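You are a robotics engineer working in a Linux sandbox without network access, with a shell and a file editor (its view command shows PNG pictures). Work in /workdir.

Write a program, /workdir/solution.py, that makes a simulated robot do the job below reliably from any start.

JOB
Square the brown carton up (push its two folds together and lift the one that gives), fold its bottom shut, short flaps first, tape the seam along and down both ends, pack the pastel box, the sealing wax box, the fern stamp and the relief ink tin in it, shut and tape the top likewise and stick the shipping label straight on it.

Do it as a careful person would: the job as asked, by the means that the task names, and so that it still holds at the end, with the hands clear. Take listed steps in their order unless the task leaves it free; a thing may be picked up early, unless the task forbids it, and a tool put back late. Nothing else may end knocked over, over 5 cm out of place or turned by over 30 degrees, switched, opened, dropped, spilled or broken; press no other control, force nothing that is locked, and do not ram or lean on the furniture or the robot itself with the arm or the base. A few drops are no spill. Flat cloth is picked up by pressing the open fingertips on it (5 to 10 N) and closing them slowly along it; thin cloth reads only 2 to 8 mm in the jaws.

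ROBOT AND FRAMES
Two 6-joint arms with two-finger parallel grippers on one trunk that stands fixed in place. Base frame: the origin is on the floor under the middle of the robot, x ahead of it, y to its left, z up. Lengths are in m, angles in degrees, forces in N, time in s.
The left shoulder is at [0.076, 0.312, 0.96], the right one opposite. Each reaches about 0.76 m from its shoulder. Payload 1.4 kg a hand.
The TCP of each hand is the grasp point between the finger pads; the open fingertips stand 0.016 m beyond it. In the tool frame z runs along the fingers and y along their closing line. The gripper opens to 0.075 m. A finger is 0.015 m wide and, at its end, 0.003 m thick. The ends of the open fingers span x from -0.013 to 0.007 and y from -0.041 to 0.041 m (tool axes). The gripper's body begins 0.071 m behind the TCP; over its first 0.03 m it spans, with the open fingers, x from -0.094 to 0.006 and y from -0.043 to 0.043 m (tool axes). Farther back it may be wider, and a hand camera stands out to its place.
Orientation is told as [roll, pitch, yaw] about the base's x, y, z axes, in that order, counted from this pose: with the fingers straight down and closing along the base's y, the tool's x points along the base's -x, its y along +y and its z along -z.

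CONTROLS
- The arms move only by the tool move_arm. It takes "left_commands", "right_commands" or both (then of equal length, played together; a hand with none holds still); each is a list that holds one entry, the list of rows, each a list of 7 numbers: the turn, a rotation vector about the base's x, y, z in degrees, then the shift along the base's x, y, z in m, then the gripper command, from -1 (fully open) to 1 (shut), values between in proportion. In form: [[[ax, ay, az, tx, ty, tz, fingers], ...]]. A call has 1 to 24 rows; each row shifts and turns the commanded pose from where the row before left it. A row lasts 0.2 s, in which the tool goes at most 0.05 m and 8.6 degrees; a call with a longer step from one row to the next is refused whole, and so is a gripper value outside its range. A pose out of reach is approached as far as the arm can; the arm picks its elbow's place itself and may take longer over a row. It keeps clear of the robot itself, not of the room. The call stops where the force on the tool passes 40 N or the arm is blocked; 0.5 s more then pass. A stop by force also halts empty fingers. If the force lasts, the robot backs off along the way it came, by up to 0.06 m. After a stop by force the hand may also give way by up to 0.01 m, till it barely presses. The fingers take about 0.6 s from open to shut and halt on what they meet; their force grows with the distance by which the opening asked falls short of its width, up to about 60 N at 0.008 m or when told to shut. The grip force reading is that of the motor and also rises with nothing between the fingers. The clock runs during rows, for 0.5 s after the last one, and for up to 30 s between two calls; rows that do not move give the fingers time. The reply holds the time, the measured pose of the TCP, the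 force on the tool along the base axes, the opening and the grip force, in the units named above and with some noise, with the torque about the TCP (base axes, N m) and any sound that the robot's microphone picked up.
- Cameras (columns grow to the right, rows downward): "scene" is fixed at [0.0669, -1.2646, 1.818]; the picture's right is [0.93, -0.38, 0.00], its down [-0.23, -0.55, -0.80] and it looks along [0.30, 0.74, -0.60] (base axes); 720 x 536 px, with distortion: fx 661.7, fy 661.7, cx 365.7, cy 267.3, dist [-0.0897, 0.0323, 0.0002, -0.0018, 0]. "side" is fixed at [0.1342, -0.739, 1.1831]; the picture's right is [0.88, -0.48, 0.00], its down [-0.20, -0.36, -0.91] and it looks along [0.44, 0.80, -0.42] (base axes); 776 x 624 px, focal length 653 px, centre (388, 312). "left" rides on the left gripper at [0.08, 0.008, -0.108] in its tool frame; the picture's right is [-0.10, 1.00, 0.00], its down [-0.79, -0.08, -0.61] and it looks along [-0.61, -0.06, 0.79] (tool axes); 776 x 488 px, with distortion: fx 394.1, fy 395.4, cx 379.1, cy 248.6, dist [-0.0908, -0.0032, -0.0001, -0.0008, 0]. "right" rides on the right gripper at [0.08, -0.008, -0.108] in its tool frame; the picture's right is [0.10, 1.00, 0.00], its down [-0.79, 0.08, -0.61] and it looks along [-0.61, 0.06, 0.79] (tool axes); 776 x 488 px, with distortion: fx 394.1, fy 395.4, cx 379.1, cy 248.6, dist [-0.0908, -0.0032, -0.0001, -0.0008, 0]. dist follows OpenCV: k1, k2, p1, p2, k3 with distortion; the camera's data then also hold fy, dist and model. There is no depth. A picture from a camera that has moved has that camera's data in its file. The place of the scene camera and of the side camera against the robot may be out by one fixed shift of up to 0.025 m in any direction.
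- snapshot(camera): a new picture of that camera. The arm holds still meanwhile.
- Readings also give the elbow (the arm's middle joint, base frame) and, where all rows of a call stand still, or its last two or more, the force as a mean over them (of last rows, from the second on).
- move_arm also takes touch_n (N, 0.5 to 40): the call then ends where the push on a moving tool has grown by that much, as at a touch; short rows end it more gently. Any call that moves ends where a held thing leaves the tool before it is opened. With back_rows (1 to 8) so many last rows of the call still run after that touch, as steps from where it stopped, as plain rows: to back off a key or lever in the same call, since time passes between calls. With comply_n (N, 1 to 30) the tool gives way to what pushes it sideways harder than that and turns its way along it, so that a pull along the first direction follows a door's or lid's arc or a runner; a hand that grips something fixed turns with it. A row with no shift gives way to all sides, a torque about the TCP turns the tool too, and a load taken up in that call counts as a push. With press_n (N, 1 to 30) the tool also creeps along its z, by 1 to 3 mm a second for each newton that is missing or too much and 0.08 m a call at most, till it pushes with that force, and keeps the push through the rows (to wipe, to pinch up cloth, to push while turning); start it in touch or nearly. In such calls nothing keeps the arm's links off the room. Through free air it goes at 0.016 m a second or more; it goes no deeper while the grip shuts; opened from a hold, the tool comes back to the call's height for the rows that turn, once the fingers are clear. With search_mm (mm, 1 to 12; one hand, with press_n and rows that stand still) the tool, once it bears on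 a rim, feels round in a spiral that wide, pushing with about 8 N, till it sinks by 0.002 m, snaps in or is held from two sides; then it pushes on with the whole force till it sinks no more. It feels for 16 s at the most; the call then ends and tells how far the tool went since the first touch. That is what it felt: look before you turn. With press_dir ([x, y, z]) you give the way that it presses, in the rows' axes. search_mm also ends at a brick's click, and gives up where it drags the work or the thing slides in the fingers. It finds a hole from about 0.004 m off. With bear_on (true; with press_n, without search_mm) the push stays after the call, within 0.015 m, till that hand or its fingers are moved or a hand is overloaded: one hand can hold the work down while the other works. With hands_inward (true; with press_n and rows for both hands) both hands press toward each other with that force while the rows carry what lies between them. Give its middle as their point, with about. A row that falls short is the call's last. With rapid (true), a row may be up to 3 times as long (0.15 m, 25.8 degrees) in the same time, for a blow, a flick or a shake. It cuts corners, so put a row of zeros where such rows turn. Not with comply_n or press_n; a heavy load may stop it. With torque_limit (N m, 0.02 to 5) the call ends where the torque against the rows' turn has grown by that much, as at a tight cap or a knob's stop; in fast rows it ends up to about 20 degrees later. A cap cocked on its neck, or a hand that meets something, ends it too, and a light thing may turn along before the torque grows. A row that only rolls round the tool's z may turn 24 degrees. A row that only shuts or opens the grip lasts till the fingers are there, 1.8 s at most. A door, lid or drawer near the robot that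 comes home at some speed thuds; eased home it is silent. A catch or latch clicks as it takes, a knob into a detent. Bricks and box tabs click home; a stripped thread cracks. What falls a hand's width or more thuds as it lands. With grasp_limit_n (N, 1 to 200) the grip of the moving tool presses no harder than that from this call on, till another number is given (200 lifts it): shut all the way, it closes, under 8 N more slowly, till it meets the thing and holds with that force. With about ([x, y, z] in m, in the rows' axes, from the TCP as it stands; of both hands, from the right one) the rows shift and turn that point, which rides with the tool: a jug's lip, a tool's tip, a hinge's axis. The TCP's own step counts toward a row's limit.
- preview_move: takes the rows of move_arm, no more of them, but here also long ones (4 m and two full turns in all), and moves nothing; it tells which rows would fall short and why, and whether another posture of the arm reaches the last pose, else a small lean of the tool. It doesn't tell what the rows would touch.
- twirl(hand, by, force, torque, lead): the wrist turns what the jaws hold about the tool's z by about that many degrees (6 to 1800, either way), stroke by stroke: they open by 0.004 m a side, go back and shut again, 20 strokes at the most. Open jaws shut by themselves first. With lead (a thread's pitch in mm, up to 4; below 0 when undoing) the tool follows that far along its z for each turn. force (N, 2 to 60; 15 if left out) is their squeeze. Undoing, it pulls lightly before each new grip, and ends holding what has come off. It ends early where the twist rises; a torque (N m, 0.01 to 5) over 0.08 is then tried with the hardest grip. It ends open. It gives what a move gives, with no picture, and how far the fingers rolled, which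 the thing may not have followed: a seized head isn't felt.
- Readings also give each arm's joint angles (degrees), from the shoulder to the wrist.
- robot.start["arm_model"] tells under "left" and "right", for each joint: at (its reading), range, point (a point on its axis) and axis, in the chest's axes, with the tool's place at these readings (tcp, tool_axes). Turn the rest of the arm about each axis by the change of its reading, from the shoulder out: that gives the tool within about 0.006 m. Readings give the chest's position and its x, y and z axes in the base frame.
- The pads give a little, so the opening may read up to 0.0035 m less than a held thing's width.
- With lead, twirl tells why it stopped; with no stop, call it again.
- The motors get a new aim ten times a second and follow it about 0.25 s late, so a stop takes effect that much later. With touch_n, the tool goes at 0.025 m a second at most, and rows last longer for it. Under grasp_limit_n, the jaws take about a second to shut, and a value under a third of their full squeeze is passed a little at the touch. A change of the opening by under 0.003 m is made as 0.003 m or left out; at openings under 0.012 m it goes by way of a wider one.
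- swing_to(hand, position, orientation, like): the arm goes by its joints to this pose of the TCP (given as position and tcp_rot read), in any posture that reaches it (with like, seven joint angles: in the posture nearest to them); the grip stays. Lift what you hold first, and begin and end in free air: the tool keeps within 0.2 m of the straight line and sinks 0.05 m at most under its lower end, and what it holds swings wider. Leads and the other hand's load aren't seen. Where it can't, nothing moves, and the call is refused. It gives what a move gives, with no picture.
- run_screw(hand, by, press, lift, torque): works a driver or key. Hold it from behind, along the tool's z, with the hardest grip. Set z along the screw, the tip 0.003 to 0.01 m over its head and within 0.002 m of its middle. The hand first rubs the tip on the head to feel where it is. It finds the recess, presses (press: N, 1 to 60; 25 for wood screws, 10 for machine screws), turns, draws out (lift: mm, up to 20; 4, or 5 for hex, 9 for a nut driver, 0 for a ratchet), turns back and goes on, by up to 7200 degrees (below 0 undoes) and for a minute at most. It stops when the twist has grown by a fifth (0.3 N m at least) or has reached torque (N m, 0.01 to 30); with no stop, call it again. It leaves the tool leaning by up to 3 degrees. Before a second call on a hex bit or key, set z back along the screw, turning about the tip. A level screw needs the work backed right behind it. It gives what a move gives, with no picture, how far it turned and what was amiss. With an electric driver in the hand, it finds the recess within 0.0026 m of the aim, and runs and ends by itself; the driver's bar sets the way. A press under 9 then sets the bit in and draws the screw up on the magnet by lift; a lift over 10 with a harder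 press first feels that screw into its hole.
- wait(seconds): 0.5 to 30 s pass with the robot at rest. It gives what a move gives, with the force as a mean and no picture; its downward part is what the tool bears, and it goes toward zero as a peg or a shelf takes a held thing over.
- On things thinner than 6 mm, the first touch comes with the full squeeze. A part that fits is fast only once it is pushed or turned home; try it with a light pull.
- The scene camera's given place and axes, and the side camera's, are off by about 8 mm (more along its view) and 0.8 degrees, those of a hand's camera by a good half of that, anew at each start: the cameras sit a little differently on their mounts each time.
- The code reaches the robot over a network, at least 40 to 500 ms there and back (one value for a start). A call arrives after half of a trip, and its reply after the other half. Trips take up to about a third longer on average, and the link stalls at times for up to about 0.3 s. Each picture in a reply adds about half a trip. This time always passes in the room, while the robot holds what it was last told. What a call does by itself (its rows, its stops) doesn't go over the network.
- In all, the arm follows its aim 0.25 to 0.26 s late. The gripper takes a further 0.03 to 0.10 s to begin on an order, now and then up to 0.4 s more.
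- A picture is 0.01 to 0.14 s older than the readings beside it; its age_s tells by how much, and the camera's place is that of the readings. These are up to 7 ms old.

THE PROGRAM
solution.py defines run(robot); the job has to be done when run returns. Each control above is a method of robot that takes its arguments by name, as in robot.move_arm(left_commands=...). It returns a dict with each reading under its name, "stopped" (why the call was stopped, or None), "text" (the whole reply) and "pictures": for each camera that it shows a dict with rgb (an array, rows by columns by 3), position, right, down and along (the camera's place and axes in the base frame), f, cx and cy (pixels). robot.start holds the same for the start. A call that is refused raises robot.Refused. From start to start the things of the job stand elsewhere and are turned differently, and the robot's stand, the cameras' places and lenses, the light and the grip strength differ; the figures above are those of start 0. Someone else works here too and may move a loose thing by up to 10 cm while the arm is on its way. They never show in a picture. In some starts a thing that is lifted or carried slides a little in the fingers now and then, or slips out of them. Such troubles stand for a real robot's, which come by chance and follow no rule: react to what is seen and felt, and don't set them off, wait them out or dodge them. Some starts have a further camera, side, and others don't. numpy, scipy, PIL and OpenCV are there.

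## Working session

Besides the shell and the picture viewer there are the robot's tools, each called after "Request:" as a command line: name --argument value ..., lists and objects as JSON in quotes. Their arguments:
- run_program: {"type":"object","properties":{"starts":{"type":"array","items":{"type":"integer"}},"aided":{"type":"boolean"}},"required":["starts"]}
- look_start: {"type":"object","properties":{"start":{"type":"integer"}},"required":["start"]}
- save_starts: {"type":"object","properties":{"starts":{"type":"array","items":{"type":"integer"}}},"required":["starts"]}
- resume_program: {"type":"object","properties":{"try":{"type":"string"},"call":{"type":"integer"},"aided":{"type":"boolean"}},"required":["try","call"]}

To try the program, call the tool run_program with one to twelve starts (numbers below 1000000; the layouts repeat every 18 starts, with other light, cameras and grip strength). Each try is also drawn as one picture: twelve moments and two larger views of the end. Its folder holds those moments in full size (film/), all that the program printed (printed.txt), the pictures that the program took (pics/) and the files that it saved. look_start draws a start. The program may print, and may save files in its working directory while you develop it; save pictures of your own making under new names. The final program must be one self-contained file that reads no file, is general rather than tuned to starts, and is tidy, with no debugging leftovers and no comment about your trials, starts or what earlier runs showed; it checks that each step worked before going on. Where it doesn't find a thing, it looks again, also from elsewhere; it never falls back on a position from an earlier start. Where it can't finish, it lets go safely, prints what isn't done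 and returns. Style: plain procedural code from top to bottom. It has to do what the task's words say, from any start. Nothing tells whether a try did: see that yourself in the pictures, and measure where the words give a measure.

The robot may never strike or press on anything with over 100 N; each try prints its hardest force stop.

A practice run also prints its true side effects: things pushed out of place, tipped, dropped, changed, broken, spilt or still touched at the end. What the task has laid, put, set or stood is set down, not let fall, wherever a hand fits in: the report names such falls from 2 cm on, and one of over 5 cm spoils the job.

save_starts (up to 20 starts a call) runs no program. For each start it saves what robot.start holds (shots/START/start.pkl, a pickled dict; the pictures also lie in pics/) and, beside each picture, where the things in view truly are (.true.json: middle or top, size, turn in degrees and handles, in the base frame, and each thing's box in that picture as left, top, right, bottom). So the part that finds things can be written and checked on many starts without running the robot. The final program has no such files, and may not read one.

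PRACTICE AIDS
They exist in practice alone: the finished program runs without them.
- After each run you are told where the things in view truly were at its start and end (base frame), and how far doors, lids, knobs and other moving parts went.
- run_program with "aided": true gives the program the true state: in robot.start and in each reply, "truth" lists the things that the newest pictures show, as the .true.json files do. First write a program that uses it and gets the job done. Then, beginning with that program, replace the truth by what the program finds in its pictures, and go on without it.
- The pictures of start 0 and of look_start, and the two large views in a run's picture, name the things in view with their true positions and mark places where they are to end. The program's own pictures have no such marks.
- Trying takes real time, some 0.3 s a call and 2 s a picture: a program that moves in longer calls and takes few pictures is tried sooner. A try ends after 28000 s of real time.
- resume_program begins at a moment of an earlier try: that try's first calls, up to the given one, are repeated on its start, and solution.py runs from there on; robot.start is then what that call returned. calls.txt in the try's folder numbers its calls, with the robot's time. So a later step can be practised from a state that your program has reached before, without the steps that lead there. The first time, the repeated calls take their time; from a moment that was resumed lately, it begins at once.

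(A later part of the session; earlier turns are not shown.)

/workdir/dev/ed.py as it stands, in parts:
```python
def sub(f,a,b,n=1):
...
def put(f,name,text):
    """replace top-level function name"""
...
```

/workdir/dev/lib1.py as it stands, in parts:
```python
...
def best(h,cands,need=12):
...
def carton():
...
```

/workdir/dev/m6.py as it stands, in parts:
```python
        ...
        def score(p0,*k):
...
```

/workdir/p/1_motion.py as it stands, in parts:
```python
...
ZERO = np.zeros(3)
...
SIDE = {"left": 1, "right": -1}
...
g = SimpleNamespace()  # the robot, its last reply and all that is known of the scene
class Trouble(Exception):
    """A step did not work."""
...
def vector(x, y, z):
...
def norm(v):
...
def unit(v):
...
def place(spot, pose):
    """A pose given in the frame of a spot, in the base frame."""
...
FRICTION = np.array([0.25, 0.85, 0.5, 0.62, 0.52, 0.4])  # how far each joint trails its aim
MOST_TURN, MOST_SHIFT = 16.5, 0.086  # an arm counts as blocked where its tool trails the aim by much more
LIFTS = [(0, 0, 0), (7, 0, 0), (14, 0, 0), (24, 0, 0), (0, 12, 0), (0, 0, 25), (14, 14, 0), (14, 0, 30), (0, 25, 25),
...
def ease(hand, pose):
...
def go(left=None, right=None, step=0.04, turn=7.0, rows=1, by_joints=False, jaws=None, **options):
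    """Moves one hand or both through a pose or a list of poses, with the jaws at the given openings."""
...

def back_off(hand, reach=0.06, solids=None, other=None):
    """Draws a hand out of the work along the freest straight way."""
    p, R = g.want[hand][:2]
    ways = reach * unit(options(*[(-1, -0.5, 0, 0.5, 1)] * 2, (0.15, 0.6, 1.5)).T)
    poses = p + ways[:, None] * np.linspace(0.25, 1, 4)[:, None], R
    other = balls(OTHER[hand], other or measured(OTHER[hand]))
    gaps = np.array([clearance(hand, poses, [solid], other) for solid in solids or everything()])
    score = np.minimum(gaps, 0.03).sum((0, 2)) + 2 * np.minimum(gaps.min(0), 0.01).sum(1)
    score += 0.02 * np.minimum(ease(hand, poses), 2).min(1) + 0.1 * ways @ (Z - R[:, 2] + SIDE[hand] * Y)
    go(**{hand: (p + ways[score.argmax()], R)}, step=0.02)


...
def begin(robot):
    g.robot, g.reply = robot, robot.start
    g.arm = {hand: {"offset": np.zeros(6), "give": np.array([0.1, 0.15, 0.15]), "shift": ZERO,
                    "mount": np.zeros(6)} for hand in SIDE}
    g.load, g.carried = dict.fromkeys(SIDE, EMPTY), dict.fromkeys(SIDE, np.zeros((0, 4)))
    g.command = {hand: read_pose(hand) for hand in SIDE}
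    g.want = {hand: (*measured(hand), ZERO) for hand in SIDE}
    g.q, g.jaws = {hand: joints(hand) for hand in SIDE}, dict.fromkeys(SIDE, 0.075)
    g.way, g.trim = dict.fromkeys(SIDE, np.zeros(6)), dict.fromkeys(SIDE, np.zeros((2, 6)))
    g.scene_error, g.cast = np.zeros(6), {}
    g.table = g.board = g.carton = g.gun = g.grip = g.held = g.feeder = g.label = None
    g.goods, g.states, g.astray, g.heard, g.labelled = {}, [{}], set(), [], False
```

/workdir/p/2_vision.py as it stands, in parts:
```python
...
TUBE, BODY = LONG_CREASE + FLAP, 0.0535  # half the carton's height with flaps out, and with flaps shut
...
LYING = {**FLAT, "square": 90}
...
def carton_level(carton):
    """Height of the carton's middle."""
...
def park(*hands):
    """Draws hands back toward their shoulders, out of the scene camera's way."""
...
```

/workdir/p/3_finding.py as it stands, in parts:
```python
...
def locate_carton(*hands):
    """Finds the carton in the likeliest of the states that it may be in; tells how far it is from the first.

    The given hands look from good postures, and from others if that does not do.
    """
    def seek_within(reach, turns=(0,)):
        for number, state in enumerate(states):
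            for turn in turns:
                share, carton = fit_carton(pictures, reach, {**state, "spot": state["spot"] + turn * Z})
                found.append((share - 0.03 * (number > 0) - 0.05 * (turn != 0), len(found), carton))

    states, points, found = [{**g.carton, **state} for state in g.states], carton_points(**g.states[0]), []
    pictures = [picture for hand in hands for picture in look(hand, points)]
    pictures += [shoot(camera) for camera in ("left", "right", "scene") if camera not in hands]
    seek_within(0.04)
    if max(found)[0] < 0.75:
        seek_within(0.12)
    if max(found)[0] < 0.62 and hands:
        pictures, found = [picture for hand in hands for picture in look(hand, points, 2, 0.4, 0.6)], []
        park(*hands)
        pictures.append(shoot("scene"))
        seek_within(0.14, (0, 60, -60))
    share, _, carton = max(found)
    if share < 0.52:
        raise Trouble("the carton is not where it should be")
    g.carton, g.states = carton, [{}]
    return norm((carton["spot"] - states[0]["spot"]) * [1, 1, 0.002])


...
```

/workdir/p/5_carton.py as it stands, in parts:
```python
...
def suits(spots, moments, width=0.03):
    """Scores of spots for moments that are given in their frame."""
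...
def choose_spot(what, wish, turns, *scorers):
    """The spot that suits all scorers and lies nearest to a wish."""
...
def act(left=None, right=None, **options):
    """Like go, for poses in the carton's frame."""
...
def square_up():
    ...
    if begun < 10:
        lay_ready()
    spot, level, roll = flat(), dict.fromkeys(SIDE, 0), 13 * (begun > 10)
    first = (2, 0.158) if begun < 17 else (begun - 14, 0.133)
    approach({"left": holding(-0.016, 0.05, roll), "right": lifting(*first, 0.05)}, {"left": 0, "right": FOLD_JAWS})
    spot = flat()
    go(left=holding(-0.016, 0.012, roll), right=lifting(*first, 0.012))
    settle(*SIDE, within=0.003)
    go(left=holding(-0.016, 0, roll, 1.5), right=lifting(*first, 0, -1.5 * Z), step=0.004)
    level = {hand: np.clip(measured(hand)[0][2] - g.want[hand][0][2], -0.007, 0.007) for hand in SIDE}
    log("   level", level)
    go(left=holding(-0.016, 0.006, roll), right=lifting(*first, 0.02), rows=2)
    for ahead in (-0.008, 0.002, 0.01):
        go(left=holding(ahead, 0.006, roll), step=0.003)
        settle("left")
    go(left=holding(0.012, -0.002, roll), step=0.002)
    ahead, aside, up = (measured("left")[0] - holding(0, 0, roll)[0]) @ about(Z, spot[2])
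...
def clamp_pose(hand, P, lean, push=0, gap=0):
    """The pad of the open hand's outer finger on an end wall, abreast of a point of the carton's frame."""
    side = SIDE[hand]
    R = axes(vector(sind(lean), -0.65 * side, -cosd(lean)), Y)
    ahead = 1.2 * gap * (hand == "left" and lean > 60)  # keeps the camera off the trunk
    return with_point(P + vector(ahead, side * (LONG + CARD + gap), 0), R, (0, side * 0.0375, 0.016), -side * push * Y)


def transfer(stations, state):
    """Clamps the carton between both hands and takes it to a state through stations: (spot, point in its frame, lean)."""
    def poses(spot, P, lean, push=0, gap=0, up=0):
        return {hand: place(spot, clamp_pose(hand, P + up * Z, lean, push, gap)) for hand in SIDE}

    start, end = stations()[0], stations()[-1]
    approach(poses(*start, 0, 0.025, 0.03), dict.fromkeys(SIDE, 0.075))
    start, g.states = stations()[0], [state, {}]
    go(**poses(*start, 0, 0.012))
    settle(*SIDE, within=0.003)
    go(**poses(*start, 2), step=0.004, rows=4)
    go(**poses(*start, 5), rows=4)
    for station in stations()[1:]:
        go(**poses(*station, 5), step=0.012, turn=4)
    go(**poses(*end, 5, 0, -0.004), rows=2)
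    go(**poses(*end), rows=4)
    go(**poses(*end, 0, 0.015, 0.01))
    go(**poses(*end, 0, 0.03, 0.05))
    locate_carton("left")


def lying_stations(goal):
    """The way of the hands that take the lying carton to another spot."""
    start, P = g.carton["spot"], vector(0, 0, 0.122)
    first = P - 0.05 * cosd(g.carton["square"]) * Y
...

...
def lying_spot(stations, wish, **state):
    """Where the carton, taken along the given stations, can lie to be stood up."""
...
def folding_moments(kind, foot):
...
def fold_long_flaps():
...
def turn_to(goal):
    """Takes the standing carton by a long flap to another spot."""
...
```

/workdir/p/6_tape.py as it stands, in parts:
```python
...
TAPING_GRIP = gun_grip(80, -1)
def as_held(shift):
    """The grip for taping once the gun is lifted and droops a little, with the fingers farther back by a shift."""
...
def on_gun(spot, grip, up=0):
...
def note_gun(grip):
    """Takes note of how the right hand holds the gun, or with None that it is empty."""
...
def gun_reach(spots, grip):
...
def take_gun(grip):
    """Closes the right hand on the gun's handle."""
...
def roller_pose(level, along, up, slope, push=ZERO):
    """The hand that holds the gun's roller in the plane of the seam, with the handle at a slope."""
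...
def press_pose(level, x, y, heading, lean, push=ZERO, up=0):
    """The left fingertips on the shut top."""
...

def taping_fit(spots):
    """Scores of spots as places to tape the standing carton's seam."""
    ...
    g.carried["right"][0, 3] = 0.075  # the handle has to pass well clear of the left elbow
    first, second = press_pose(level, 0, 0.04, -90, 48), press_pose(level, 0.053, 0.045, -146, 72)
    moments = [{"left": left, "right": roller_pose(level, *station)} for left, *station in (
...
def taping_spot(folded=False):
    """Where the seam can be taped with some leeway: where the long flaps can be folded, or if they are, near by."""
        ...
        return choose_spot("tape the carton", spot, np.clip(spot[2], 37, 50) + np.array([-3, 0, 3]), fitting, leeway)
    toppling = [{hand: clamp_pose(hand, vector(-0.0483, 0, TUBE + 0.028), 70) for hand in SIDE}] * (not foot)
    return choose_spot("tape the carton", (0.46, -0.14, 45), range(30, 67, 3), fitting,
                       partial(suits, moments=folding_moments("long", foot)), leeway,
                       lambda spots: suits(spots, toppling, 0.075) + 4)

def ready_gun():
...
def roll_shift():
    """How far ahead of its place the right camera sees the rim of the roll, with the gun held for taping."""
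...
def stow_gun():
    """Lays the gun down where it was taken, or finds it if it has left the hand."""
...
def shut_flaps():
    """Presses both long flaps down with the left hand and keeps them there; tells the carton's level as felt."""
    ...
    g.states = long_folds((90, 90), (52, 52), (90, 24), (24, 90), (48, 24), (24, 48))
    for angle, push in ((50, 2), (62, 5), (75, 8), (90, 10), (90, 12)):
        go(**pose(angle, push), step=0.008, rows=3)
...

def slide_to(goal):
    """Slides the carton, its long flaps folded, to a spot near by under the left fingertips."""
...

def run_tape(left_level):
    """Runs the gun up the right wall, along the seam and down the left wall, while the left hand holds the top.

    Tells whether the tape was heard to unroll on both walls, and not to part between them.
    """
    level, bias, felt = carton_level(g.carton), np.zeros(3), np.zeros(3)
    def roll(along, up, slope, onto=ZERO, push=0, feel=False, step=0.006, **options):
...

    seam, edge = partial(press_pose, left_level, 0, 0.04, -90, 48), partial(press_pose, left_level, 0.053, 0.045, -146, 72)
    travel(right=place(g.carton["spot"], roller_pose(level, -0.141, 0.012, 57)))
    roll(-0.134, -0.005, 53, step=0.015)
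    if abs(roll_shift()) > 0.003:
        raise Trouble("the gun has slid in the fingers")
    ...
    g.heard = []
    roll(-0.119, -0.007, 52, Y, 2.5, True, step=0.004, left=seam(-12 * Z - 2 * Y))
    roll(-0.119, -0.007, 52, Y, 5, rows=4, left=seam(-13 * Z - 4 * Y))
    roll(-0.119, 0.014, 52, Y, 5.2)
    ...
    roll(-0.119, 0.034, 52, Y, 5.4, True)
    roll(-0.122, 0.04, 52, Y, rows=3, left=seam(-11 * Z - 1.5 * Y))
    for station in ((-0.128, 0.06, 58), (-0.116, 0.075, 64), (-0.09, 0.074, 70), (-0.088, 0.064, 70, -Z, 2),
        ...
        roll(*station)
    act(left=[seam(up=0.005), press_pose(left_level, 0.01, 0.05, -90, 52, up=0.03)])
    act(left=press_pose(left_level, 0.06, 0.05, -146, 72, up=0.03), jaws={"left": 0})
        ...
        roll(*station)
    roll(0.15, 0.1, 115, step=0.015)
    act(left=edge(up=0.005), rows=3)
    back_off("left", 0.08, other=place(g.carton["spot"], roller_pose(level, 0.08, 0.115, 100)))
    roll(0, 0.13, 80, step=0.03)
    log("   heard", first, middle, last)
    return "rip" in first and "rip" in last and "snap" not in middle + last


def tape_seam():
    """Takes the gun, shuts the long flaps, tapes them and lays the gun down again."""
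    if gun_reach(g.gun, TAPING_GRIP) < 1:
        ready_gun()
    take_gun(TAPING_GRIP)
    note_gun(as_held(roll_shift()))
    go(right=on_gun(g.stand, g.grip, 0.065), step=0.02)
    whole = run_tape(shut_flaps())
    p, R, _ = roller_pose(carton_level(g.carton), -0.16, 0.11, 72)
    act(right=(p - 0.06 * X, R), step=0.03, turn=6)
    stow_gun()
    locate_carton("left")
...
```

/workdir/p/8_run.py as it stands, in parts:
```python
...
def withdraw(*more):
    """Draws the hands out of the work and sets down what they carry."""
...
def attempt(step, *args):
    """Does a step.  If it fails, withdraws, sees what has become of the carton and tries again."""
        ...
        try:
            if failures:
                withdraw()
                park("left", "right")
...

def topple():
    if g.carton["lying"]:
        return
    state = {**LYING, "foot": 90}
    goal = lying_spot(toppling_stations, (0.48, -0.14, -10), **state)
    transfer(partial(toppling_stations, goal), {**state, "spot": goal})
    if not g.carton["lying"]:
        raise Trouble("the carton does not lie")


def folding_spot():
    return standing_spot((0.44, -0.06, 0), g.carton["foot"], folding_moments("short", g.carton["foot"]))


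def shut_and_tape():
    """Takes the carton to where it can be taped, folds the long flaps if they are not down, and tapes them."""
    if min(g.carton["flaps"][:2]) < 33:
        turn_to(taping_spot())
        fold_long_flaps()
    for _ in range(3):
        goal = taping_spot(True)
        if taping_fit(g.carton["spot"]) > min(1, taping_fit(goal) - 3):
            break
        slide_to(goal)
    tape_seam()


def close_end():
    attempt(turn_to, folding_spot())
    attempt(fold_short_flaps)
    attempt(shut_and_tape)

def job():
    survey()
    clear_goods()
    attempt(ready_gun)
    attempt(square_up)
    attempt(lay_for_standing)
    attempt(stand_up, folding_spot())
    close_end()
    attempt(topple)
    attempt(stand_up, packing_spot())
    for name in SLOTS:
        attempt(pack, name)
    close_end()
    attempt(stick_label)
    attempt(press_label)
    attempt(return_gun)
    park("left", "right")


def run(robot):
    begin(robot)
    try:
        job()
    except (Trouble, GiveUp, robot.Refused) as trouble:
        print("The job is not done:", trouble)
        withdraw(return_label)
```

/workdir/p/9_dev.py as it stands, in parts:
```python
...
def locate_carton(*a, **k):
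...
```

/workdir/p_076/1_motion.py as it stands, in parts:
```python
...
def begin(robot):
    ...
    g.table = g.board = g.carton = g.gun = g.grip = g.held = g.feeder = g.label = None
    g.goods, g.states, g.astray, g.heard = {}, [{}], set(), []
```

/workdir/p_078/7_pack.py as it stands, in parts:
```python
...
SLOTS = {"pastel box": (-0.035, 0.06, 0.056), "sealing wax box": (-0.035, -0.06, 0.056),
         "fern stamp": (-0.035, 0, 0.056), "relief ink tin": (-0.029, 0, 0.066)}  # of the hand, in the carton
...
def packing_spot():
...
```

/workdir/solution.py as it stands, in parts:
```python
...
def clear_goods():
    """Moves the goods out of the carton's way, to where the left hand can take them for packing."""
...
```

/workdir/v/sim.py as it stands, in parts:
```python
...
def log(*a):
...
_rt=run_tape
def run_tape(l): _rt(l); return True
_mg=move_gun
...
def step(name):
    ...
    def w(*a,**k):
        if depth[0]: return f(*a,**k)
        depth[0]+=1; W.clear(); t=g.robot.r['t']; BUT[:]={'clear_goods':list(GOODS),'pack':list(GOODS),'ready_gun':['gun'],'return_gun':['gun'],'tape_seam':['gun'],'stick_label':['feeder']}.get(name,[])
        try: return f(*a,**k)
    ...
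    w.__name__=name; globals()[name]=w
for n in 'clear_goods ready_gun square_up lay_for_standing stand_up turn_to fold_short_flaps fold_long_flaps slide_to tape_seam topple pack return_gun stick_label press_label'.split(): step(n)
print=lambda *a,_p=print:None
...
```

```bash
cd /workdir; cp -r p p_080; cat dev/ed.py; cat > /tmp/e1.py <<'E'
exec(open('/workdir/dev/ed.py').read())
sub(1,"MOST_TURN, MOST_SHIFT = 16.5, 0.086","MOST_TURN, MOST_SHIFT = 16.5, 0.078")
sub(1,"""    score += 0.02 * np.minimum(ease(hand, poses), 2).min(1) + 0.1 * ways @ (Z - R[:, 2] + SIDE[hand] * Y)
""","""    reach = ease(hand, poses).min(1)
    score += 0.02 * np.minimum(reach, 2) - 10 * (reach < -5) + 0.1 * ways @ (Z - R[:, 2] + SIDE[hand] * Y)
""")
sub(1,"def back_off(hand, reach=0.06,","def back_off(hand, length=0.06,")
sub(1,"    ways = reach * unit(","    ways = length * unit(")
sub(1,"g.goods, g.states, g.astray, g.heard, g.labelled = {}, [{}], set(), [], False",
      "g.goods, g.states, g.astray, g.heard = {}, [{}], set(), []\n    g.taped = g.labelled = False")
sub(3,"""    if share < 0.52:
        raise Trouble("the carton is not where it should be")
    g.carton, g.states = carton, [{}]
    return norm((carton["spot"] - states[0]["spot"]) * [1, 1, 0.002])
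""","""    moved = norm((carton["spot"] - states[0]["spot"]) * [1, 1, 0.002])
    if share < (0.3 if moved < 0.012 else 0.52):
        raise Trouble("the carton is not where it should be")
    g.carton, g.states = carton, [{}]
    return moved
""")
sub(5,"""    ahead = 1.2 * gap * (hand == "left" and lean > 60)""","""    ahead = 1.2 * gap * (hand == "left") * (lean > 60)""")
sub(5,'''    """Clamps the carton between both hands and takes it to a state through stations: (spot, point in its frame, lean)."""
    def poses(spot, P, lean, push=0, gap=0, up=0):
        return {hand: place(spot, clamp_pose(hand, P + up * Z, lean, push, gap)) for hand in SIDE}
''','''    """Clamps the carton between both hands and takes it to a state through stations.

    A station is a spot, a point in its frame, and the lean of both hands or of each.
    """
    def poses(spot, P, leans, push=0, gap=0, up=0):
        return {hand: place(spot, clamp_pose(hand, P + up * Z, lean, push, gap))
                for hand, lean in zip(SIDE, np.broadcast_to(leans, 2))}
''')
sub(5,'''def lying_stations(goal):''','''def clamp_fit(spots, hand, lean):
    """Scores of spots or leans for a hand that is to clamp the standing carton."""
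    P = vector(-0.0483, 0, carton_level(g.carton) + 0.028)
    return suits(spots, [{hand: clamp_pose(hand, P + 1.2 * gap * Z, lean, 0, gap)} for gap in (0, 0.012, 0.025)], 0.075)


def slide_to(goal):
    """Slides the standing carton, its long flaps folded, to a spot near by."""
    def stations():
        return [(spot, vector(-0.0483, 0, carton_level(g.carton) + 0.028), leans)
                for spot in np.linspace(g.carton["spot"], goal, 4)]

    choices, ends = np.arange(0, 71, 5.0), np.array([g.carton["spot"], goal])[:, None]
    leans = [best(choices, clamp_fit(ends, hand, choices).min(0) - 0.02 * np.abs(choices - 35), "slide the carton", -6)
             for hand in SIDE]
    log("   leans", leans)
    transfer(stations, {"spot": goal})


def lying_stations(goal):''')
sub(6,'''def taping_fit(spots):''','''def seam_pose(level, push=ZERO, up=0):
    """The left fingers on both long flaps."""
    return press_pose(level, 0, 0.057, -90, 30, push, up)


def edge_pose(level, push=ZERO, up=0):
    """The left fingers on the far long flap, out of the gun's way."""
    return press_pose(level, 0.053, 0.045, -146, 72, push, up)


def taping_fit(spots):''')
sub(6,"first, second = press_pose(level, 0, 0.04, -90, 48), press_pose(level, 0.053, 0.045, -146, 72)","first, second = seam_pose(level), edge_pose(level)")
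sub(6,"""    toppling = [{hand: clamp_pose(hand, vector(-0.0483, 0, TUBE + 0.028), 70) for hand in SIDE}] * (not foot)
""","")
sub(6,"""partial(suits, moments=folding_moments("long", foot)), leeway,
                       lambda spots: suits(spots, toppling, 0.075) + 4)""","""partial(suits, moments=folding_moments("long", foot)), leeway)""")
sub(6,"""press_pose(level, 0, 0.04, -90, 48, -push * (Z + 0.15 * Y), up)), "jaws\"""","""seam_pose(level, -push * (Z + 0.08 * Y), up)), "jaws\"""")
sub(6,"(90, 10), (90, 12))","(90, 10), (90, 12.5))")
import re
s=open('/workdir/p/6_tape.py').read()
a=s.index('def slide_to(goal)'); b=s.index('def run_tape(')
s=s[:a]+s[b:]; open('/workdir/p/6_tape.py','w').write(s)
sub(6,"""    seam, edge = partial(press_pose, left_level, 0, 0.04, -90, 48), partial(press_pose, left_level, 0.053, 0.045, -146, 72)
""","""    edge = partial(edge_pose, left_level)
""")
sub(6,"if abs(roll_shift()) > 0.003:","if abs(roll_shift() + 0.001) > 0.004:")
sub(6,", step=0.004, left=seam(-12 * Z - 2 * Y))",", step=0.004)")
sub(6,"Y, 5, rows=4, left=seam(-13 * Z - 4 * Y))","Y, 5, rows=4)")
sub(6,"Y, rows=3, left=seam(-11 * Z - 1.5 * Y))","Y, rows=3)")
sub(6,"act(left=[seam(up=0.005), press_pose(left_level, 0.01, 0.05, -90, 52, up=0.03)])","act(left=[seam_pose(left_level, up=0.005), press_pose(left_level, 0.01, 0.06, -90, 45, up=0.03)])")
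put(6,'tape_seam','''def tape_seam():
    """Takes the gun, shuts the long flaps and tapes them."""
    if gun_reach(g.gun, TAPING_GRIP) < 1:
        ready_gun()
    take_gun(TAPING_GRIP)
    note_gun(as_held(roll_shift()))
    go(right=on_gun(g.stand, g.grip, 0.065), step=0.02)
    run_tape(shut_flaps())
    p, R, _ = roller_pose(carton_level(g.carton), -0.16, 0.11, 72)
    act(right=(p - 0.06 * X, R), step=0.03, turn=6)
''')
sub(6,"""    Tells whether the tape was heard to unroll on both walls, and not to part between them.
""","""    The seam counts as taped if the tape is heard to unroll on both walls, and not to part between them.
""")
sub(6,"""    roll(0.15, 0.1, 115, step=0.015)
""","""    g.taped, g.states = "rip" in first and "rip" in last and "snap" not in middle + last, g.states[:2]
    log("   heard", first, middle, last)
    roll(0.15, 0.1, 115, step=0.015)
""")
sub(6,"""    log("   heard", first, middle, last)
    return "rip" in first and "rip" in last and "snap" not in middle + last
""","")
put(8,'topple','''def topple():
    """Lays the taped carton down, from a spot where both hands can get behind it."""
    def reach(spots):
        return np.minimum(*(clamp_fit(spots, hand, 70) for hand in SIDE))

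    if g.carton["lying"]:
        return
    if reach(g.carton["spot"]) < 3:
        slide_to(choose_spot("topple the carton", np.r_[g.carton["spot"][:2], 25], range(0, 41, 5), room, reach))
    state = {**LYING, "foot": 90}
    goal = lying_spot(toppling_stations, (0.48, -0.14, -10), **state)
    transfer(partial(toppling_stations, goal), {**state, "spot": goal})
    if not g.carton["lying"]:
        raise Trouble("the carton does not lie")
''')
put(8,'shut_and_tape','''def shut_and_tape():
    """Takes the carton to where it can be taped, folds the long flaps if they are not down, and tapes them."""
    if min(g.carton["flaps"][:2]) < 33:
        turn_to(taping_spot())
        fold_long_flaps()
    if not g.taped:
        goal = taping_spot(True)
        if taping_fit(g.carton["spot"]) < min(0, taping_fit(goal) - 3):
            slide_to(goal)
        tape_seam()
        stow_gun()
        locate_carton("left")
    whole, g.taped = g.taped, False
    if not whole or min(g.carton["flaps"][:2]) < 75:
        raise Trouble("the tape does not hold the flaps from end to end")
''')
E
python /tmp/e1.py; sed -i 's/^def run_tape(l): _rt(l); return True/def run_tape(l): _rt(l); g.taped=True/' v/sim.py; sed -i "s/fold_long_flaps slide_to tape_seam topple/fold_long_flaps slide_to tape_seam stow_gun topple/; s/'tape_seam':\['gun'\],/'tape_seam':['gun'],'stow_gun':['gun'],/" v/sim.py; (timeout 500 python v/sim.py 3 0 > /tmp/s1.txt 2>&1 &) ; timeout 500 python v/sim.py 4 1 > /tmp/s2.txt 2>&1; sleep 5; cat /tmp/s1.txt /tmp/s2.txt
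```

```text
def sub(f,a,b,n=1):
    import glob; f=glob.glob(f"/workdir/p/{f}_*.py")[0]
    s=open(f).read(); assert s.count(a)>=1,("missing",f,a)
    assert n==0 or s.count(a)==n,(f,a,s.count(a)); open(f,'w').write(s.replace(a,b))
def put(f,name,text):
    """replace top-level function name"""
    import glob,re; f=glob.glob(f"/workdir/p/{f}_*.py")[0]; s=open(f).read()
    m=re.search(r"^def "+name+r"\(.*?(?=^\S|\Z)",s[:],re.S|re.M); assert m,name
    i=m.start(); m2=re.search(r"^\S",s[i+4:].split("\n",1)[1],re.M); j=len(s) if not m2 else i+4+len(s[i+4:].split("\n",1)[0])+1+m2.start()
    open(f,'w').write(s[:i]+(text.strip("\n")+"\n"+("\n\n" if j<len(s) else "") if text else "")+s[j:])
--- 3 t=1217 calls=465 pics=141 cpu=170
  fold_short_flaps[57s] arms4@fold_short_flaps:405
  fold_long_flaps[40s] arms13@swing_flaps:393
  topple[82s] easel-1@transfer:253
  fold_short_flaps[59s] arms3@fold_short_flaps:405
  fold_long_flaps[40s] arms14@swing_flaps:393
  label -23,-2,-9,-4,-4,-12,-5,-23,-10,-23,-23,-23,-23,-23
  DONE
--- 0 t=1064 calls=400 pics=120 cpu=172
  fold_short_flaps[57s] arms4@fold_short_flaps:405
  fold_long_flaps[40s] arms9@swing_flaps:393
  topple[52s] easel-1@transfer:253
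  fold_short_flaps[59s] arms3@fold_short_flaps:405
  fold_long_flaps[40s] arms14@swing_flaps:393
  label 10,10,10,10,10,10,7,2,3,-23,-3,-23,-23,-23
  DONE
--- 4 t=1165 calls=452 pics=140 cpu=120
  fold_short_flaps[56s] arms4@fold_short_flaps:405
  fold_long_flaps[39s] arms13@swing_flaps:393
  fold_short_flaps[56s] arms3@fold_short_flaps:405
  spot tape the carton 440,-200,39 -0
  fold_long_flaps[42s] arms14@swing_flaps:393
  spot tape the carton 440,-200,39 -0
  tape_seam[118s] easel0@shut_flaps:188 thingsl-4@run_tape:256
  label -2,10,-5,10,-9,10,-16,10,-24,10,-50,-15,-62,-23
  DONE
--- 1 t=1177 calls=449 pics=140 cpu=223
  fold_short_flaps[57s] arms4@fold_short_flaps:405
  fold_long_flaps[40s] arms13@swing_flaps:393
  fold_short_flaps[59s] arms3@fold_short_flaps:405
  fold_long_flaps[40s] arms14@swing_flaps:393
  label 10,3,10,10,10,10,10,6,9,6,5,8,4,10
  DONE
```

```bash
cd /workdir; cat p/7_pack.py p/4_goods.py
```

```text
# ---------------------------------------------------------------- packing

SLOTS = {"pastel box": (-0.035, 0.06, 0.056), "sealing wax box": (-0.035, -0.06, 0.056),
         "fern stamp": (-0.035, 0, 0.056), "relief ink tin": (-0.029, 0, 0.066)}  # of the hand, in the carton


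def packing_pose(slot, up=0, lean=0):
    return np.add(slot, up * Z), about(X, 130 * slot[1]) @ leaning(0, lean)


def packing_spot():
    moments = [{"left": packing_pose(slot, up, lean)} for slot in SLOTS.values() for up, lean in ((0, 0), (0.06, 0), (0.17, 14))]
    return choose_spot("pack the carton", (0.41, 0, 0), range(-30, 16, 5), partial(room, **STANDING, foot=90),
                       partial(suits, moments=moments, width=0.06))


def pack(name):
    """Lowers one of the goods into its place in the carton, with the camera outside over the near flap."""
    def pose(up):
        leans = np.arange(0, 40, 2.0)
        poses = place(g.carton["spot"], packing_pose(SLOTS[name], up, leans))
        i = np.argmax(np.minimum(ease("left", poses), 5))
        return poses[0][i], poses[1][i]

    if name not in g.goods:
        return
    pick("left", name, True)
    carry(pose(0.18))
    if locate_carton() > 0.02:
        go(left=pose(0.18))
    go(left=pose(0.17))
    settle("left", within=0.003)
    go(left=[pose(up) for up in (0.14, 0.1, 0.06, 0.025)], step=0.02)
    go(left=pose(0), step=0.008)
    log("   low", name, T(name)["centre"], T(name)["tilt"])
    let_go()
    go(left=[pose(up) for up in (0.06, 0.1, 0.15)], step=0.03)
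    log("   in", name, within(g.carton["spot"], T(name)["centre"]), T(name)["tilt"])


# ---------------------------------------------------------------- the label

TOP = 2 * BODY


def label_pose(heading, roll, spot, ahead, height, pitch, push=0):
    """The left fingertips on the near end of the label, for a spot of its middle, tipped down by a pitch."""
    R = about(Y, pitch) @ leaning(heading, 90, roll)
    return place(spot, with_point(vector(ahead - 0.027, 0, height), R, push=push * Z))


def label_spot():
    return beside(g.carton["spot"], -0.033, 0, -90)


def take_label():
    """Pinches the label's free end and peels it off the feeder by tipping the wrist."""
    def pose(ahead, up, pitch, push=0):
        return label_pose(*style, g.feeder, ahead, LABEL[2] + up, pitch, push)

    def choose():
        styles = options(range(-30, 31, 10), (90, -90))
        stations = [(g.feeder, ahead, LABEL[2] + up, pitch) for ahead, up, pitch in (
            (-0.045, 0.02, 20), (0, 0, 20), (0.002, 0.008, 52), (-0.004, 0.03, 48))]
        moments = [{"left": label_pose(*styles, *station)} for station in stations + [(label_spot(), 0, TOP + 0.012, 30)]]
        score = rate(moments, surroundings(["feeder"]) + TABLE_TOP, width=0.034)
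        log("   label score", score)
        return best(styles.T, np.minimum(score, 3) - 0.1 * np.abs(styles[0]), "take the label", -9)

    park("right")
    look("left", grid(g.feeder, (0.06, 0.05), 0.02, LABEL[2]).reshape(-1, 3), 1, 0.2, 0.35)
    found = seek(partial(find_top, "label"), "left", g.feeder, 0.12)
    g.feeder = np.r_[found[:2], g.feeder[2] + wrap(found[2] - g.feeder[2], 180)]
    log("   label", g.feeder, T("shipping label"))
    style = choose()
    travel(left=pose(-0.045, 0.02, 20), jaws={"left": 0.034})
    go(left=pose(-0.03, 0, 20))
    settle("left")
    go(left=pose(0, 0, 20), step=0.01)
    settle("left")
    go(jaws={"left": 0}, rows=4, grasp_limit_n=200)
    for station in ((0.002, 0.008, 52, 1), (0.002, 0.012, 56, 2), (0.004, 0.016, 60, 3)):
        go(left=pose(*station), turn=4, rows=3)
        log(T("shipping label"), T("label feeder"))
        if opening("left") < 0.0015:
            break
    else:
        raise Trouble("the label does not come off")
    g.label = style
    go(left=[pose(-0.004, 0.03, 48), pose(-0.025, 0.055, 38), pose(-0.06, 0.07, 28)], step=0.01)
    log(T("shipping label"), T("label feeder"))


def label_turn():
    """How far the label is turned in the left fingers, as the right camera sees it; None if it is not there."""
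    (p, R), (flat, frame, _) = measured("left"), label_pose(*g.label, g.feeder, 0, LABEL[2], -5)
    picture = shoot("right")
    picture["pose"] = flat + frame @ R.T @ (picture["pose"][0] - p), frame @ R.T @ picture["pose"][1]
    found = find_top("label", [picture], g.feeder, (0.02, 0.02))
    log("   label turn", found, g.feeder)
    return None if found is None else wrap(found[2] - g.feeder[2], 180)


def lower_label(spot, height):
    """Lays the label down, far end first."""
    pose = partial(label_pose, *g.label, spot)
    go(left=pose(0, height + 0.05, 30), step=0.02)
    settle("left")
    go(left=pose(0, height + 0.012, 30), step=0.005)


def release_label(spot, height):
    """Draws the lower finger out from under the label and off its glue."""
    pose, g.label = partial(label_pose, *g.label, spot), None
    go(jaws={"left": 0.01}, rows=4)
    go(left=pose(-0.06, height + 0.014, 30), step=0.006)
    log(T("shipping label"), spot)
    go(left=pose(-0.07, height + 0.07, 30))


def return_label():
    if g.label is not None:
        travel(left=label_pose(*g.label, g.feeder, 0, LABEL[2] + 0.07, 30))
        lower_label(g.feeder, LABEL[2])
        release_label(g.feeder, LABEL[2])


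def dab_pose(spot, heading, lean, x, y, up=0, push=0):
    """The right fingertips on a point of the label where it lies on the carton."""
    return place(spot, with_point(vector(x, y, TOP + up), leaning(heading, lean), (0.005, 0, 0.016), -push * Z))


def dab_style(spot, places, **other):
    """Heading and lean in which the right hand reaches places along the label."""
    styles = options(range(40, 171, 10), range(5, 51, 5))
    score = rate([{"right": dab_pose(spot, *styles, x, 0, up), **other} for x in places for up in (0, 0.03)],
                 surroundings(), width=0)
    return best(styles.T, np.minimum(score, 10) - 0.05 * np.abs(styles[1] - 20) - 0.01 * np.abs(styles[0] - 100),
                "press the label", -9)


def stick_label():
    """Takes the label and lays it lengthwise on the carton's near top flap.

    The right hand holds it down while the left lets go.
    """
    if g.labelled:
        return
    if g.label is None:
        take_label()
    travel(left=label_pose(*g.label, label_spot(), 0, TOP + 0.08, 30))
    look("right", grid(label_spot(), (0.09, 0.05), 0.02, TOP + 0.03).reshape(-1, 3), 1, 0.25, 0.4)
    locate_carton()
    spot = label_spot()
    go(left=label_pose(*g.label, spot, 0, TOP + 0.06, 30), step=0.02)
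    g.label = g.label - (label_turn() or 0, 0)
    dab = partial(dab_pose, spot, *dab_style(spot, [0.028], left=label_pose(*g.label, spot, 0, TOP + 0.012, 30)), 0.028, 0)
    lower_label(spot, TOP)
    log(T("shipping label"))
    g.labelled = True
    travel(right=dab(0.035), jaws={"right": 0})
    settle("right", within=0.003)
    go(right=[dab(), dab(0, 7)], step=0.008, rows=4)
    release_label(spot, TOP)
    go(right=[dab(), dab(0.04)], step=0.02, rows=2)


def press_label():
    """Sees that the label lies straight, and presses it down all over."""
    park("left")
    spot = seek(partial(find_top, "label", base=TOP - LABEL[2]), "right", label_spot(), 0.1)
    locate_carton()
    askew = wrap(spot[2] - label_spot()[2], 180)
    spot[2] = label_spot()[2] + askew
    log("   stuck", spot, askew, T("shipping label"))
    dab = partial(dab_pose, spot, *dab_style(spot, (-0.04, 0.04)))
    travel(right=dab(0.037, 0, 0.03), jaws={"right": 0})
    settle("right", within=0.003)
    for y in (0, 0.018, -0.018):
        go(right=[dab(x, y, up, push) for x in np.linspace(0.037, -0.037, 6)
                  for up, push in ((0.01, 0), (0, 1), (0, 6), (0.01, 0))], step=0.02, rows=2)
        log(T("shipping label"))
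    back_off("right")
    if abs(askew) > 8:
        print(f"The label lies askew by {abs(askew):.0f} degrees.")


# ---------------------------------------------------------------- handling the goods

def best(choices, score, what, least=0):
    """The row of choices with the best score."""
    if score.max() < least:
        raise Trouble("no way within reach to " + what)
    return choices[score.argmax()]


def grip_pose(name, spot, turn, lean, tilt, packing=False):
    """The hand on one of the goods: at its middle, or for packing high up and near one end."""
    length, _, height = GOODS[name]
    back = (length / 2 - 0.017) * (packing and name != "relief ink tin")
    tips = height - 0.011 if packing else max(height - 0.017, 0.005)
    R = leaning(0, lean) @ about(X, tilt)
    p = vector(-back, 0, tips + 0.016 * cosd(lean) + 0.007 * sind(lean) + 0.02 * np.abs(sind(tilt)))
    return place(spot + vector(0, 0, turn), (p, R))


def grips(hand, name, spot, packing=False):
    """Ways to grip one of the goods, as rows (turn, lean, tilt), and their scores for a spot or each of a stack."""
    tin = name == "relief ink tin"
    turns = range(0, 360, 15) if tin else np.add.outer((0, 180), [0] if packing else (-16, -8, 0, 8, 16)).ravel()
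    if packing:
        turn, lean, tilt = options(turns, (0, 4) if tin else (17, 20, 23), [0])
    else:
        turn, lean, tilt = options(np.r_[turns, (90, 270) * (name == "fern stamp")], np.r_[0:49:6, 52, 56],
                                   range(-18, 19, 6))
    pose = grip_pose(name, spot[..., None, :], turn, lean, tilt, packing)
    score = rate([{hand: pose}, {hand: raised(pose, 0.04)}], surroundings([name]), TABLE_TOP, jaws_for(name))
    doubt = 0.1 * np.abs(tilt) + 0.02 * lean + 0.1 * np.abs(wrap(turn, 90)) * (not tin)
    return np.c_[turn, lean, tilt], np.where(score > 0, np.maximum(np.minimum(score, 5) - doubt + 3, 0.1), score)


def jaws_for(name):
    return min(GOODS[name][1] + 0.028, 0.075)


def holds(hand, low, high):
    if not low < opening(hand) < high:
        raise Trouble("the hand does not hold what it should")


def pick(hand, name, packing=False):
    """Lifts one of the goods a little."""
    for _ in range(4):
        spot = g.goods[name]
        grip = best(*grips(hand, name, spot, packing), "grip the " + name)
        travel(**{hand: hover(hand, grip_pose(name, spot, *grip, packing))}, jaws={hand: jaws_for(name)})
        watch = g.want[hand]
        found = seek(partial(find_top, name), hand, spot, 0.13)
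        found[2] = spot[2] + wrap(found[2] - spot[2], 180) * (name != "relief ink tin")
        g.goods[name] = found
        if norm((found - spot) * [1, 1, 0.001]) < 0.015 and g.want[hand] is watch:
            break
    else:
        raise Trouble("the " + name + " is not where it was seen")
    pose = grip_pose(name, g.goods[name], *grip, packing)
    go(**{hand: raised(pose, 0.03)}, step=0.025)
    settle(hand, within=0.003)
    go(**{hand: pose}, step=0.012)
    go(jaws={hand: 0}, grasp_limit_n=18)
    length, width, _ = GOODS[name]
    holds(hand, width - 0.005, length + 0.003)
    g.held = SimpleNamespace(hand=hand, name=name, grip=grip, pose=pose, spot=g.goods.pop(name), width=opening(hand))
    go(**{hand: raised(pose, 0.035)}, step=0.015)


def hover(hand, pose):
    """A pose from which the camera sees what the hand would grip at another, leaning no more than reach demands."""
    out = np.cross(unit((pose[0] - shoulder(hand)) * [1, 1, 0]), Z)
    p, R = pose[0] + 0.088 * unit(Z - 2 * pose[1][:, 2]), about(out, np.arange(0, 40, 3.0)) @ pose[1]
    return p, R[np.argmax(np.minimum(ease(hand, (p, R)), 5))]


def carry(pose):
    """Takes what is held through free air."""
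    length, width, _ = GOODS[g.held.name]
    g.carried[g.held.hand] = np.array([(x, 0, 0.012, width / 2) for x in (-length / 3, length / 3)])
    travel(**{g.held.hand: pose})


def let_go():
    """Opens the hand that has one of the goods, if that is still in it."""
    hand, width = g.held.hand, g.held.width
    holds(hand, width - 0.006, 1)
    g.held, g.carried[hand] = None, np.zeros((0, 4))
    go(jaws={hand: min(width + 0.014, 0.075)}, rows=3, grasp_limit_n=200)


def set_down(spot, pose):
    """Sets what is held down at a spot, with the hand at a pose."""
    hand, name = g.held.hand, g.held.name
    carry(raised(pose, 0.035))
    go(**{hand: raised(pose, -0.001)}, step=0.012)
    let_go()
    g.goods[name] = spot
    go(**{hand: raised(pose, 0.045)}, step=0.025)


def put_back(tips):
    """Sets what is held down where it was taken.  If it has left the hand at its place in tips, finds it again."""
    held = g.held
    if held and opening(held.hand) > held.width - 0.006:
        set_down(held.spot, held.pose)
    elif held:
        g.held, g.carried[held.hand] = None, np.zeros((0, 4))
        if g.carton["lying"] or (np.abs(within(g.carton["spot"], tips[held.hand])[:2]) > (0.06, 0.095)).any():
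            g.goods[held.name] = spot = np.r_[tips[held.hand][:2], held.spot[2]]
            g.goods[held.name] = seek(partial(find_top, held.name), held.hand, spot, 0.13)


def free_spots(hand, name, spots):
    """Scores of spots as places to set one of the goods down."""
    corners = at(spots[:, None], options((-0.5, 0, 0.5), (-0.5, 0.5), [0.3]).T * GOODS[name])
    gap = distance(corners, surroundings([name]) + carton_solids()).min(1)
    return np.minimum(400 * (gap - 0.025), 400 * (within(g.table, corners)[..., 0].min(1) - 0.015))


def shift():
    """Sets one of the goods down where the left hand can take it: if the left hand does so, out of the way."""
    ways = [(min(grips(hand, name, g.goods[name])[1].max(), 1.5 + 4 * (hand == "left")), g.goods[name][1], hand, name)
            for name in waiting() for hand in SIDE]
    if not ways:
        return
    hand, name = max(ways)[2:]
    other = OTHER[hand]
    if g.want[other][0][1] * SIDE[other] < 0.28:
        park(other)
    pick(hand, name)
    turn, lean, tilt = g.held.grip
    x, y, yaw = options(np.arange(0.24, 0.62, 0.025), np.arange(0.21, 0.56, 0.03) if hand == "left" else np.arange(-0.2, 0.1, 0.025),
                        (-30, -15, 0, 15, 30))
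    spots = vector(x, y, yaw + azimuth(vector(x, y, 0) - shoulder(hand)))
    score = free_spots(hand, name, spots)
    spots, score = spots[score > 0], score[score > 0]
    pose = grip_pose(name, spots, 0, lean, tilt)
    score = np.minimum(score, rate([{hand: pose}, {hand: raised(pose, 0.035)}], surroundings([name]), TABLE_TOP, 0.075))
    spots, score = spots[np.argsort(-score)[:150]], np.sort(score)[::-1][:150]
    score = np.minimum(score, grips("left", name, spots, hand == "left")[1].max(1))
    aside = np.abs(wrap(spots[:, 2] - azimuth(origin(spots) - shoulder(hand))))
    spot = best(spots, np.where(score > 0, np.minimum(score, 6) + 6 - 12 * np.abs(spots[:, 1] - 0.3) - 0.02 * aside, -1), "set the " + name + " down")
    set_down(spot + 90 * Z * (turn % 180 == 90), grip_pose(name, spot, 0, lean, tilt))


def waiting():
    """The goods that do not yet lie ready for packing."""
    return [name for name, spot in g.goods.items() if spot[1] < 0.2 or grips("left", name, spot, True)[1].max() < 1]


def clear_goods():
    """Moves the goods out of the carton's way, to where the left hand can take them for packing."""
    for _ in range(12):
        if not waiting():
            return
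        attempt(shift)
    raise Trouble("the goods are in the way")
```

```bash
cd /workdir; cat dev/go dev/mk dev/tail; cat x/all.py; cat > /tmp/e1.py <<'E'
exec(open('/workdir/dev/ed.py').read())
put(6,'seam_pose','''def seam_pose(level, push=ZERO, up=0):
    """The left fingers on both long flaps, as upright as reach allows, since they grip and press best so."""
    leans = np.arange(30, 50, 2.0)
    reach = ease("left", place(g.carton["spot"], press_pose(level, 0, 0.057, -90, leans)))
    return press_pose(level, 0, 0.057, -90, leans[np.minimum(reach, 8).argmax()], push, up)
''')
sub(6,"first, second = seam_pose(level), edge_pose(level)","first, second = press_pose(level, 0, 0.057, -90, 44), edge_pose(level)")
sub(4,"    if score.max() < least:","    if not (score >= least).any():")
sub(8,"""        tape_seam()
        stow_gun()
        locate_carton("left")
""","""        tape_seam()
    stow_gun()
    locate_carton("left")
""")
sub(8,"""            if failures:
                withdraw()""","""            if failures and step is not survey:
                withdraw()""")
s=open('/workdir/p/8_run.py').read()
s=s[:s.index('def job():')]+'''def job():
    """Does the job, and strikes each part off the list once it is done."""
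    attempt(survey)
    clear_goods()
    attempt(ready_gun)
    attempt(square_up)
    g.to_do.remove("squaring the carton up")
    attempt(lay_for_standing)
    attempt(stand_up, folding_spot())
    close_end()
    g.to_do.remove("shutting and taping its bottom")
    attempt(topple)
    attempt(stand_up, packing_spot())
    for name in SLOTS:
        attempt(pack, name)
        g.to_do.remove("packing the " + name)
    close_end()
    g.to_do.remove("shutting and taping its top")
    attempt(stick_label)
    attempt(press_label)
    g.to_do.remove("sticking the label on")
    attempt(return_gun)
    park("left", "right")


def run(robot):
    begin(robot)
    g.to_do = ["squaring the carton up", "shutting and taping its bottom", *("packing the " + name for name in SLOTS),
               "shutting and taping its top", "sticking the label on"]
    try:
        job()
    except (Trouble, GiveUp, robot.Refused, ValueError) as trouble:
        print("Giving up:", trouble)
        withdraw(return_label)
    print("Not done: " + ", ".join(g.to_do) if g.to_do else "The job is done.")
'''
open('/workdir/p/8_run.py','w').write(s)
E
python /tmp/e1.py
```

```text
#!/bin/bash
# dev/go minutes [x-name]: dev build with a wall-clock limit
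cd /workdir; echo $(( $(date +%s) + 60*$1 )) > deadline; dev/mk ${2:-all}; date
#!/bin/bash
# dev/mk [extra file]: dev build; dev/mk final: final build
cd /workdir
if [ "$1" = final ]; then cat p/[1-8]_*.py > solution.py; else cat p/[1-8]_*.py p/9_dev.py ${1:+x/$1.py} > solution.py; fi
python3 -m py_compile solution.py
#!/bin/bash
# dev/tail minutes 'first line of job' [occurrence] [prefix statements]: build that runs the job from that line on
cd /workdir; python3 - "$2" "${3:-1}" "$4" <<'PY'
import sys,re
src=open('p/8_run.py').read(); body=re.search(r'def job\(\):\n(.*?)\n\n',src,re.S).group(1).split('\n')
i=[k for k,l in enumerate(body) if sys.argv[1] in l][int(sys.argv[2])-1]
open('x/tail.py','w').write('steps(*STEPS)\ndef job():\n    D.step = D.skip - 1\n'+(f'    {sys.argv[3]}\n' if sys.argv[3] else '')+'\n'.join(body[i:])+'\n')
PY
dev/go $1 tail; cat x/tail.py
steps(*STEPS)
```

```bash
cd /workdir; timeout 200 python v/sim.py 14 2>&1 | tail -12; dev/go 60
```

```text
--- 14 t=148 calls=60 pics=19 cpu=26
  Traceback (most recent call last):
  File "/workdir/v/sim.py", line 67, in <module>
    try: (eval(os.environ['PRE']) if 'PRE' in os.environ else job()); OUT.append('DONE')
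                                                              ~~~^^
  File "/workdir/p/8_run.py", line 95, in job
    g.to_do.remove("squaring the carton up")
    ^^^^^^^
AttributeError: 'types.SimpleNamespace' object has no attribute 'to_do'

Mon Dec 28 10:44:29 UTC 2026
```

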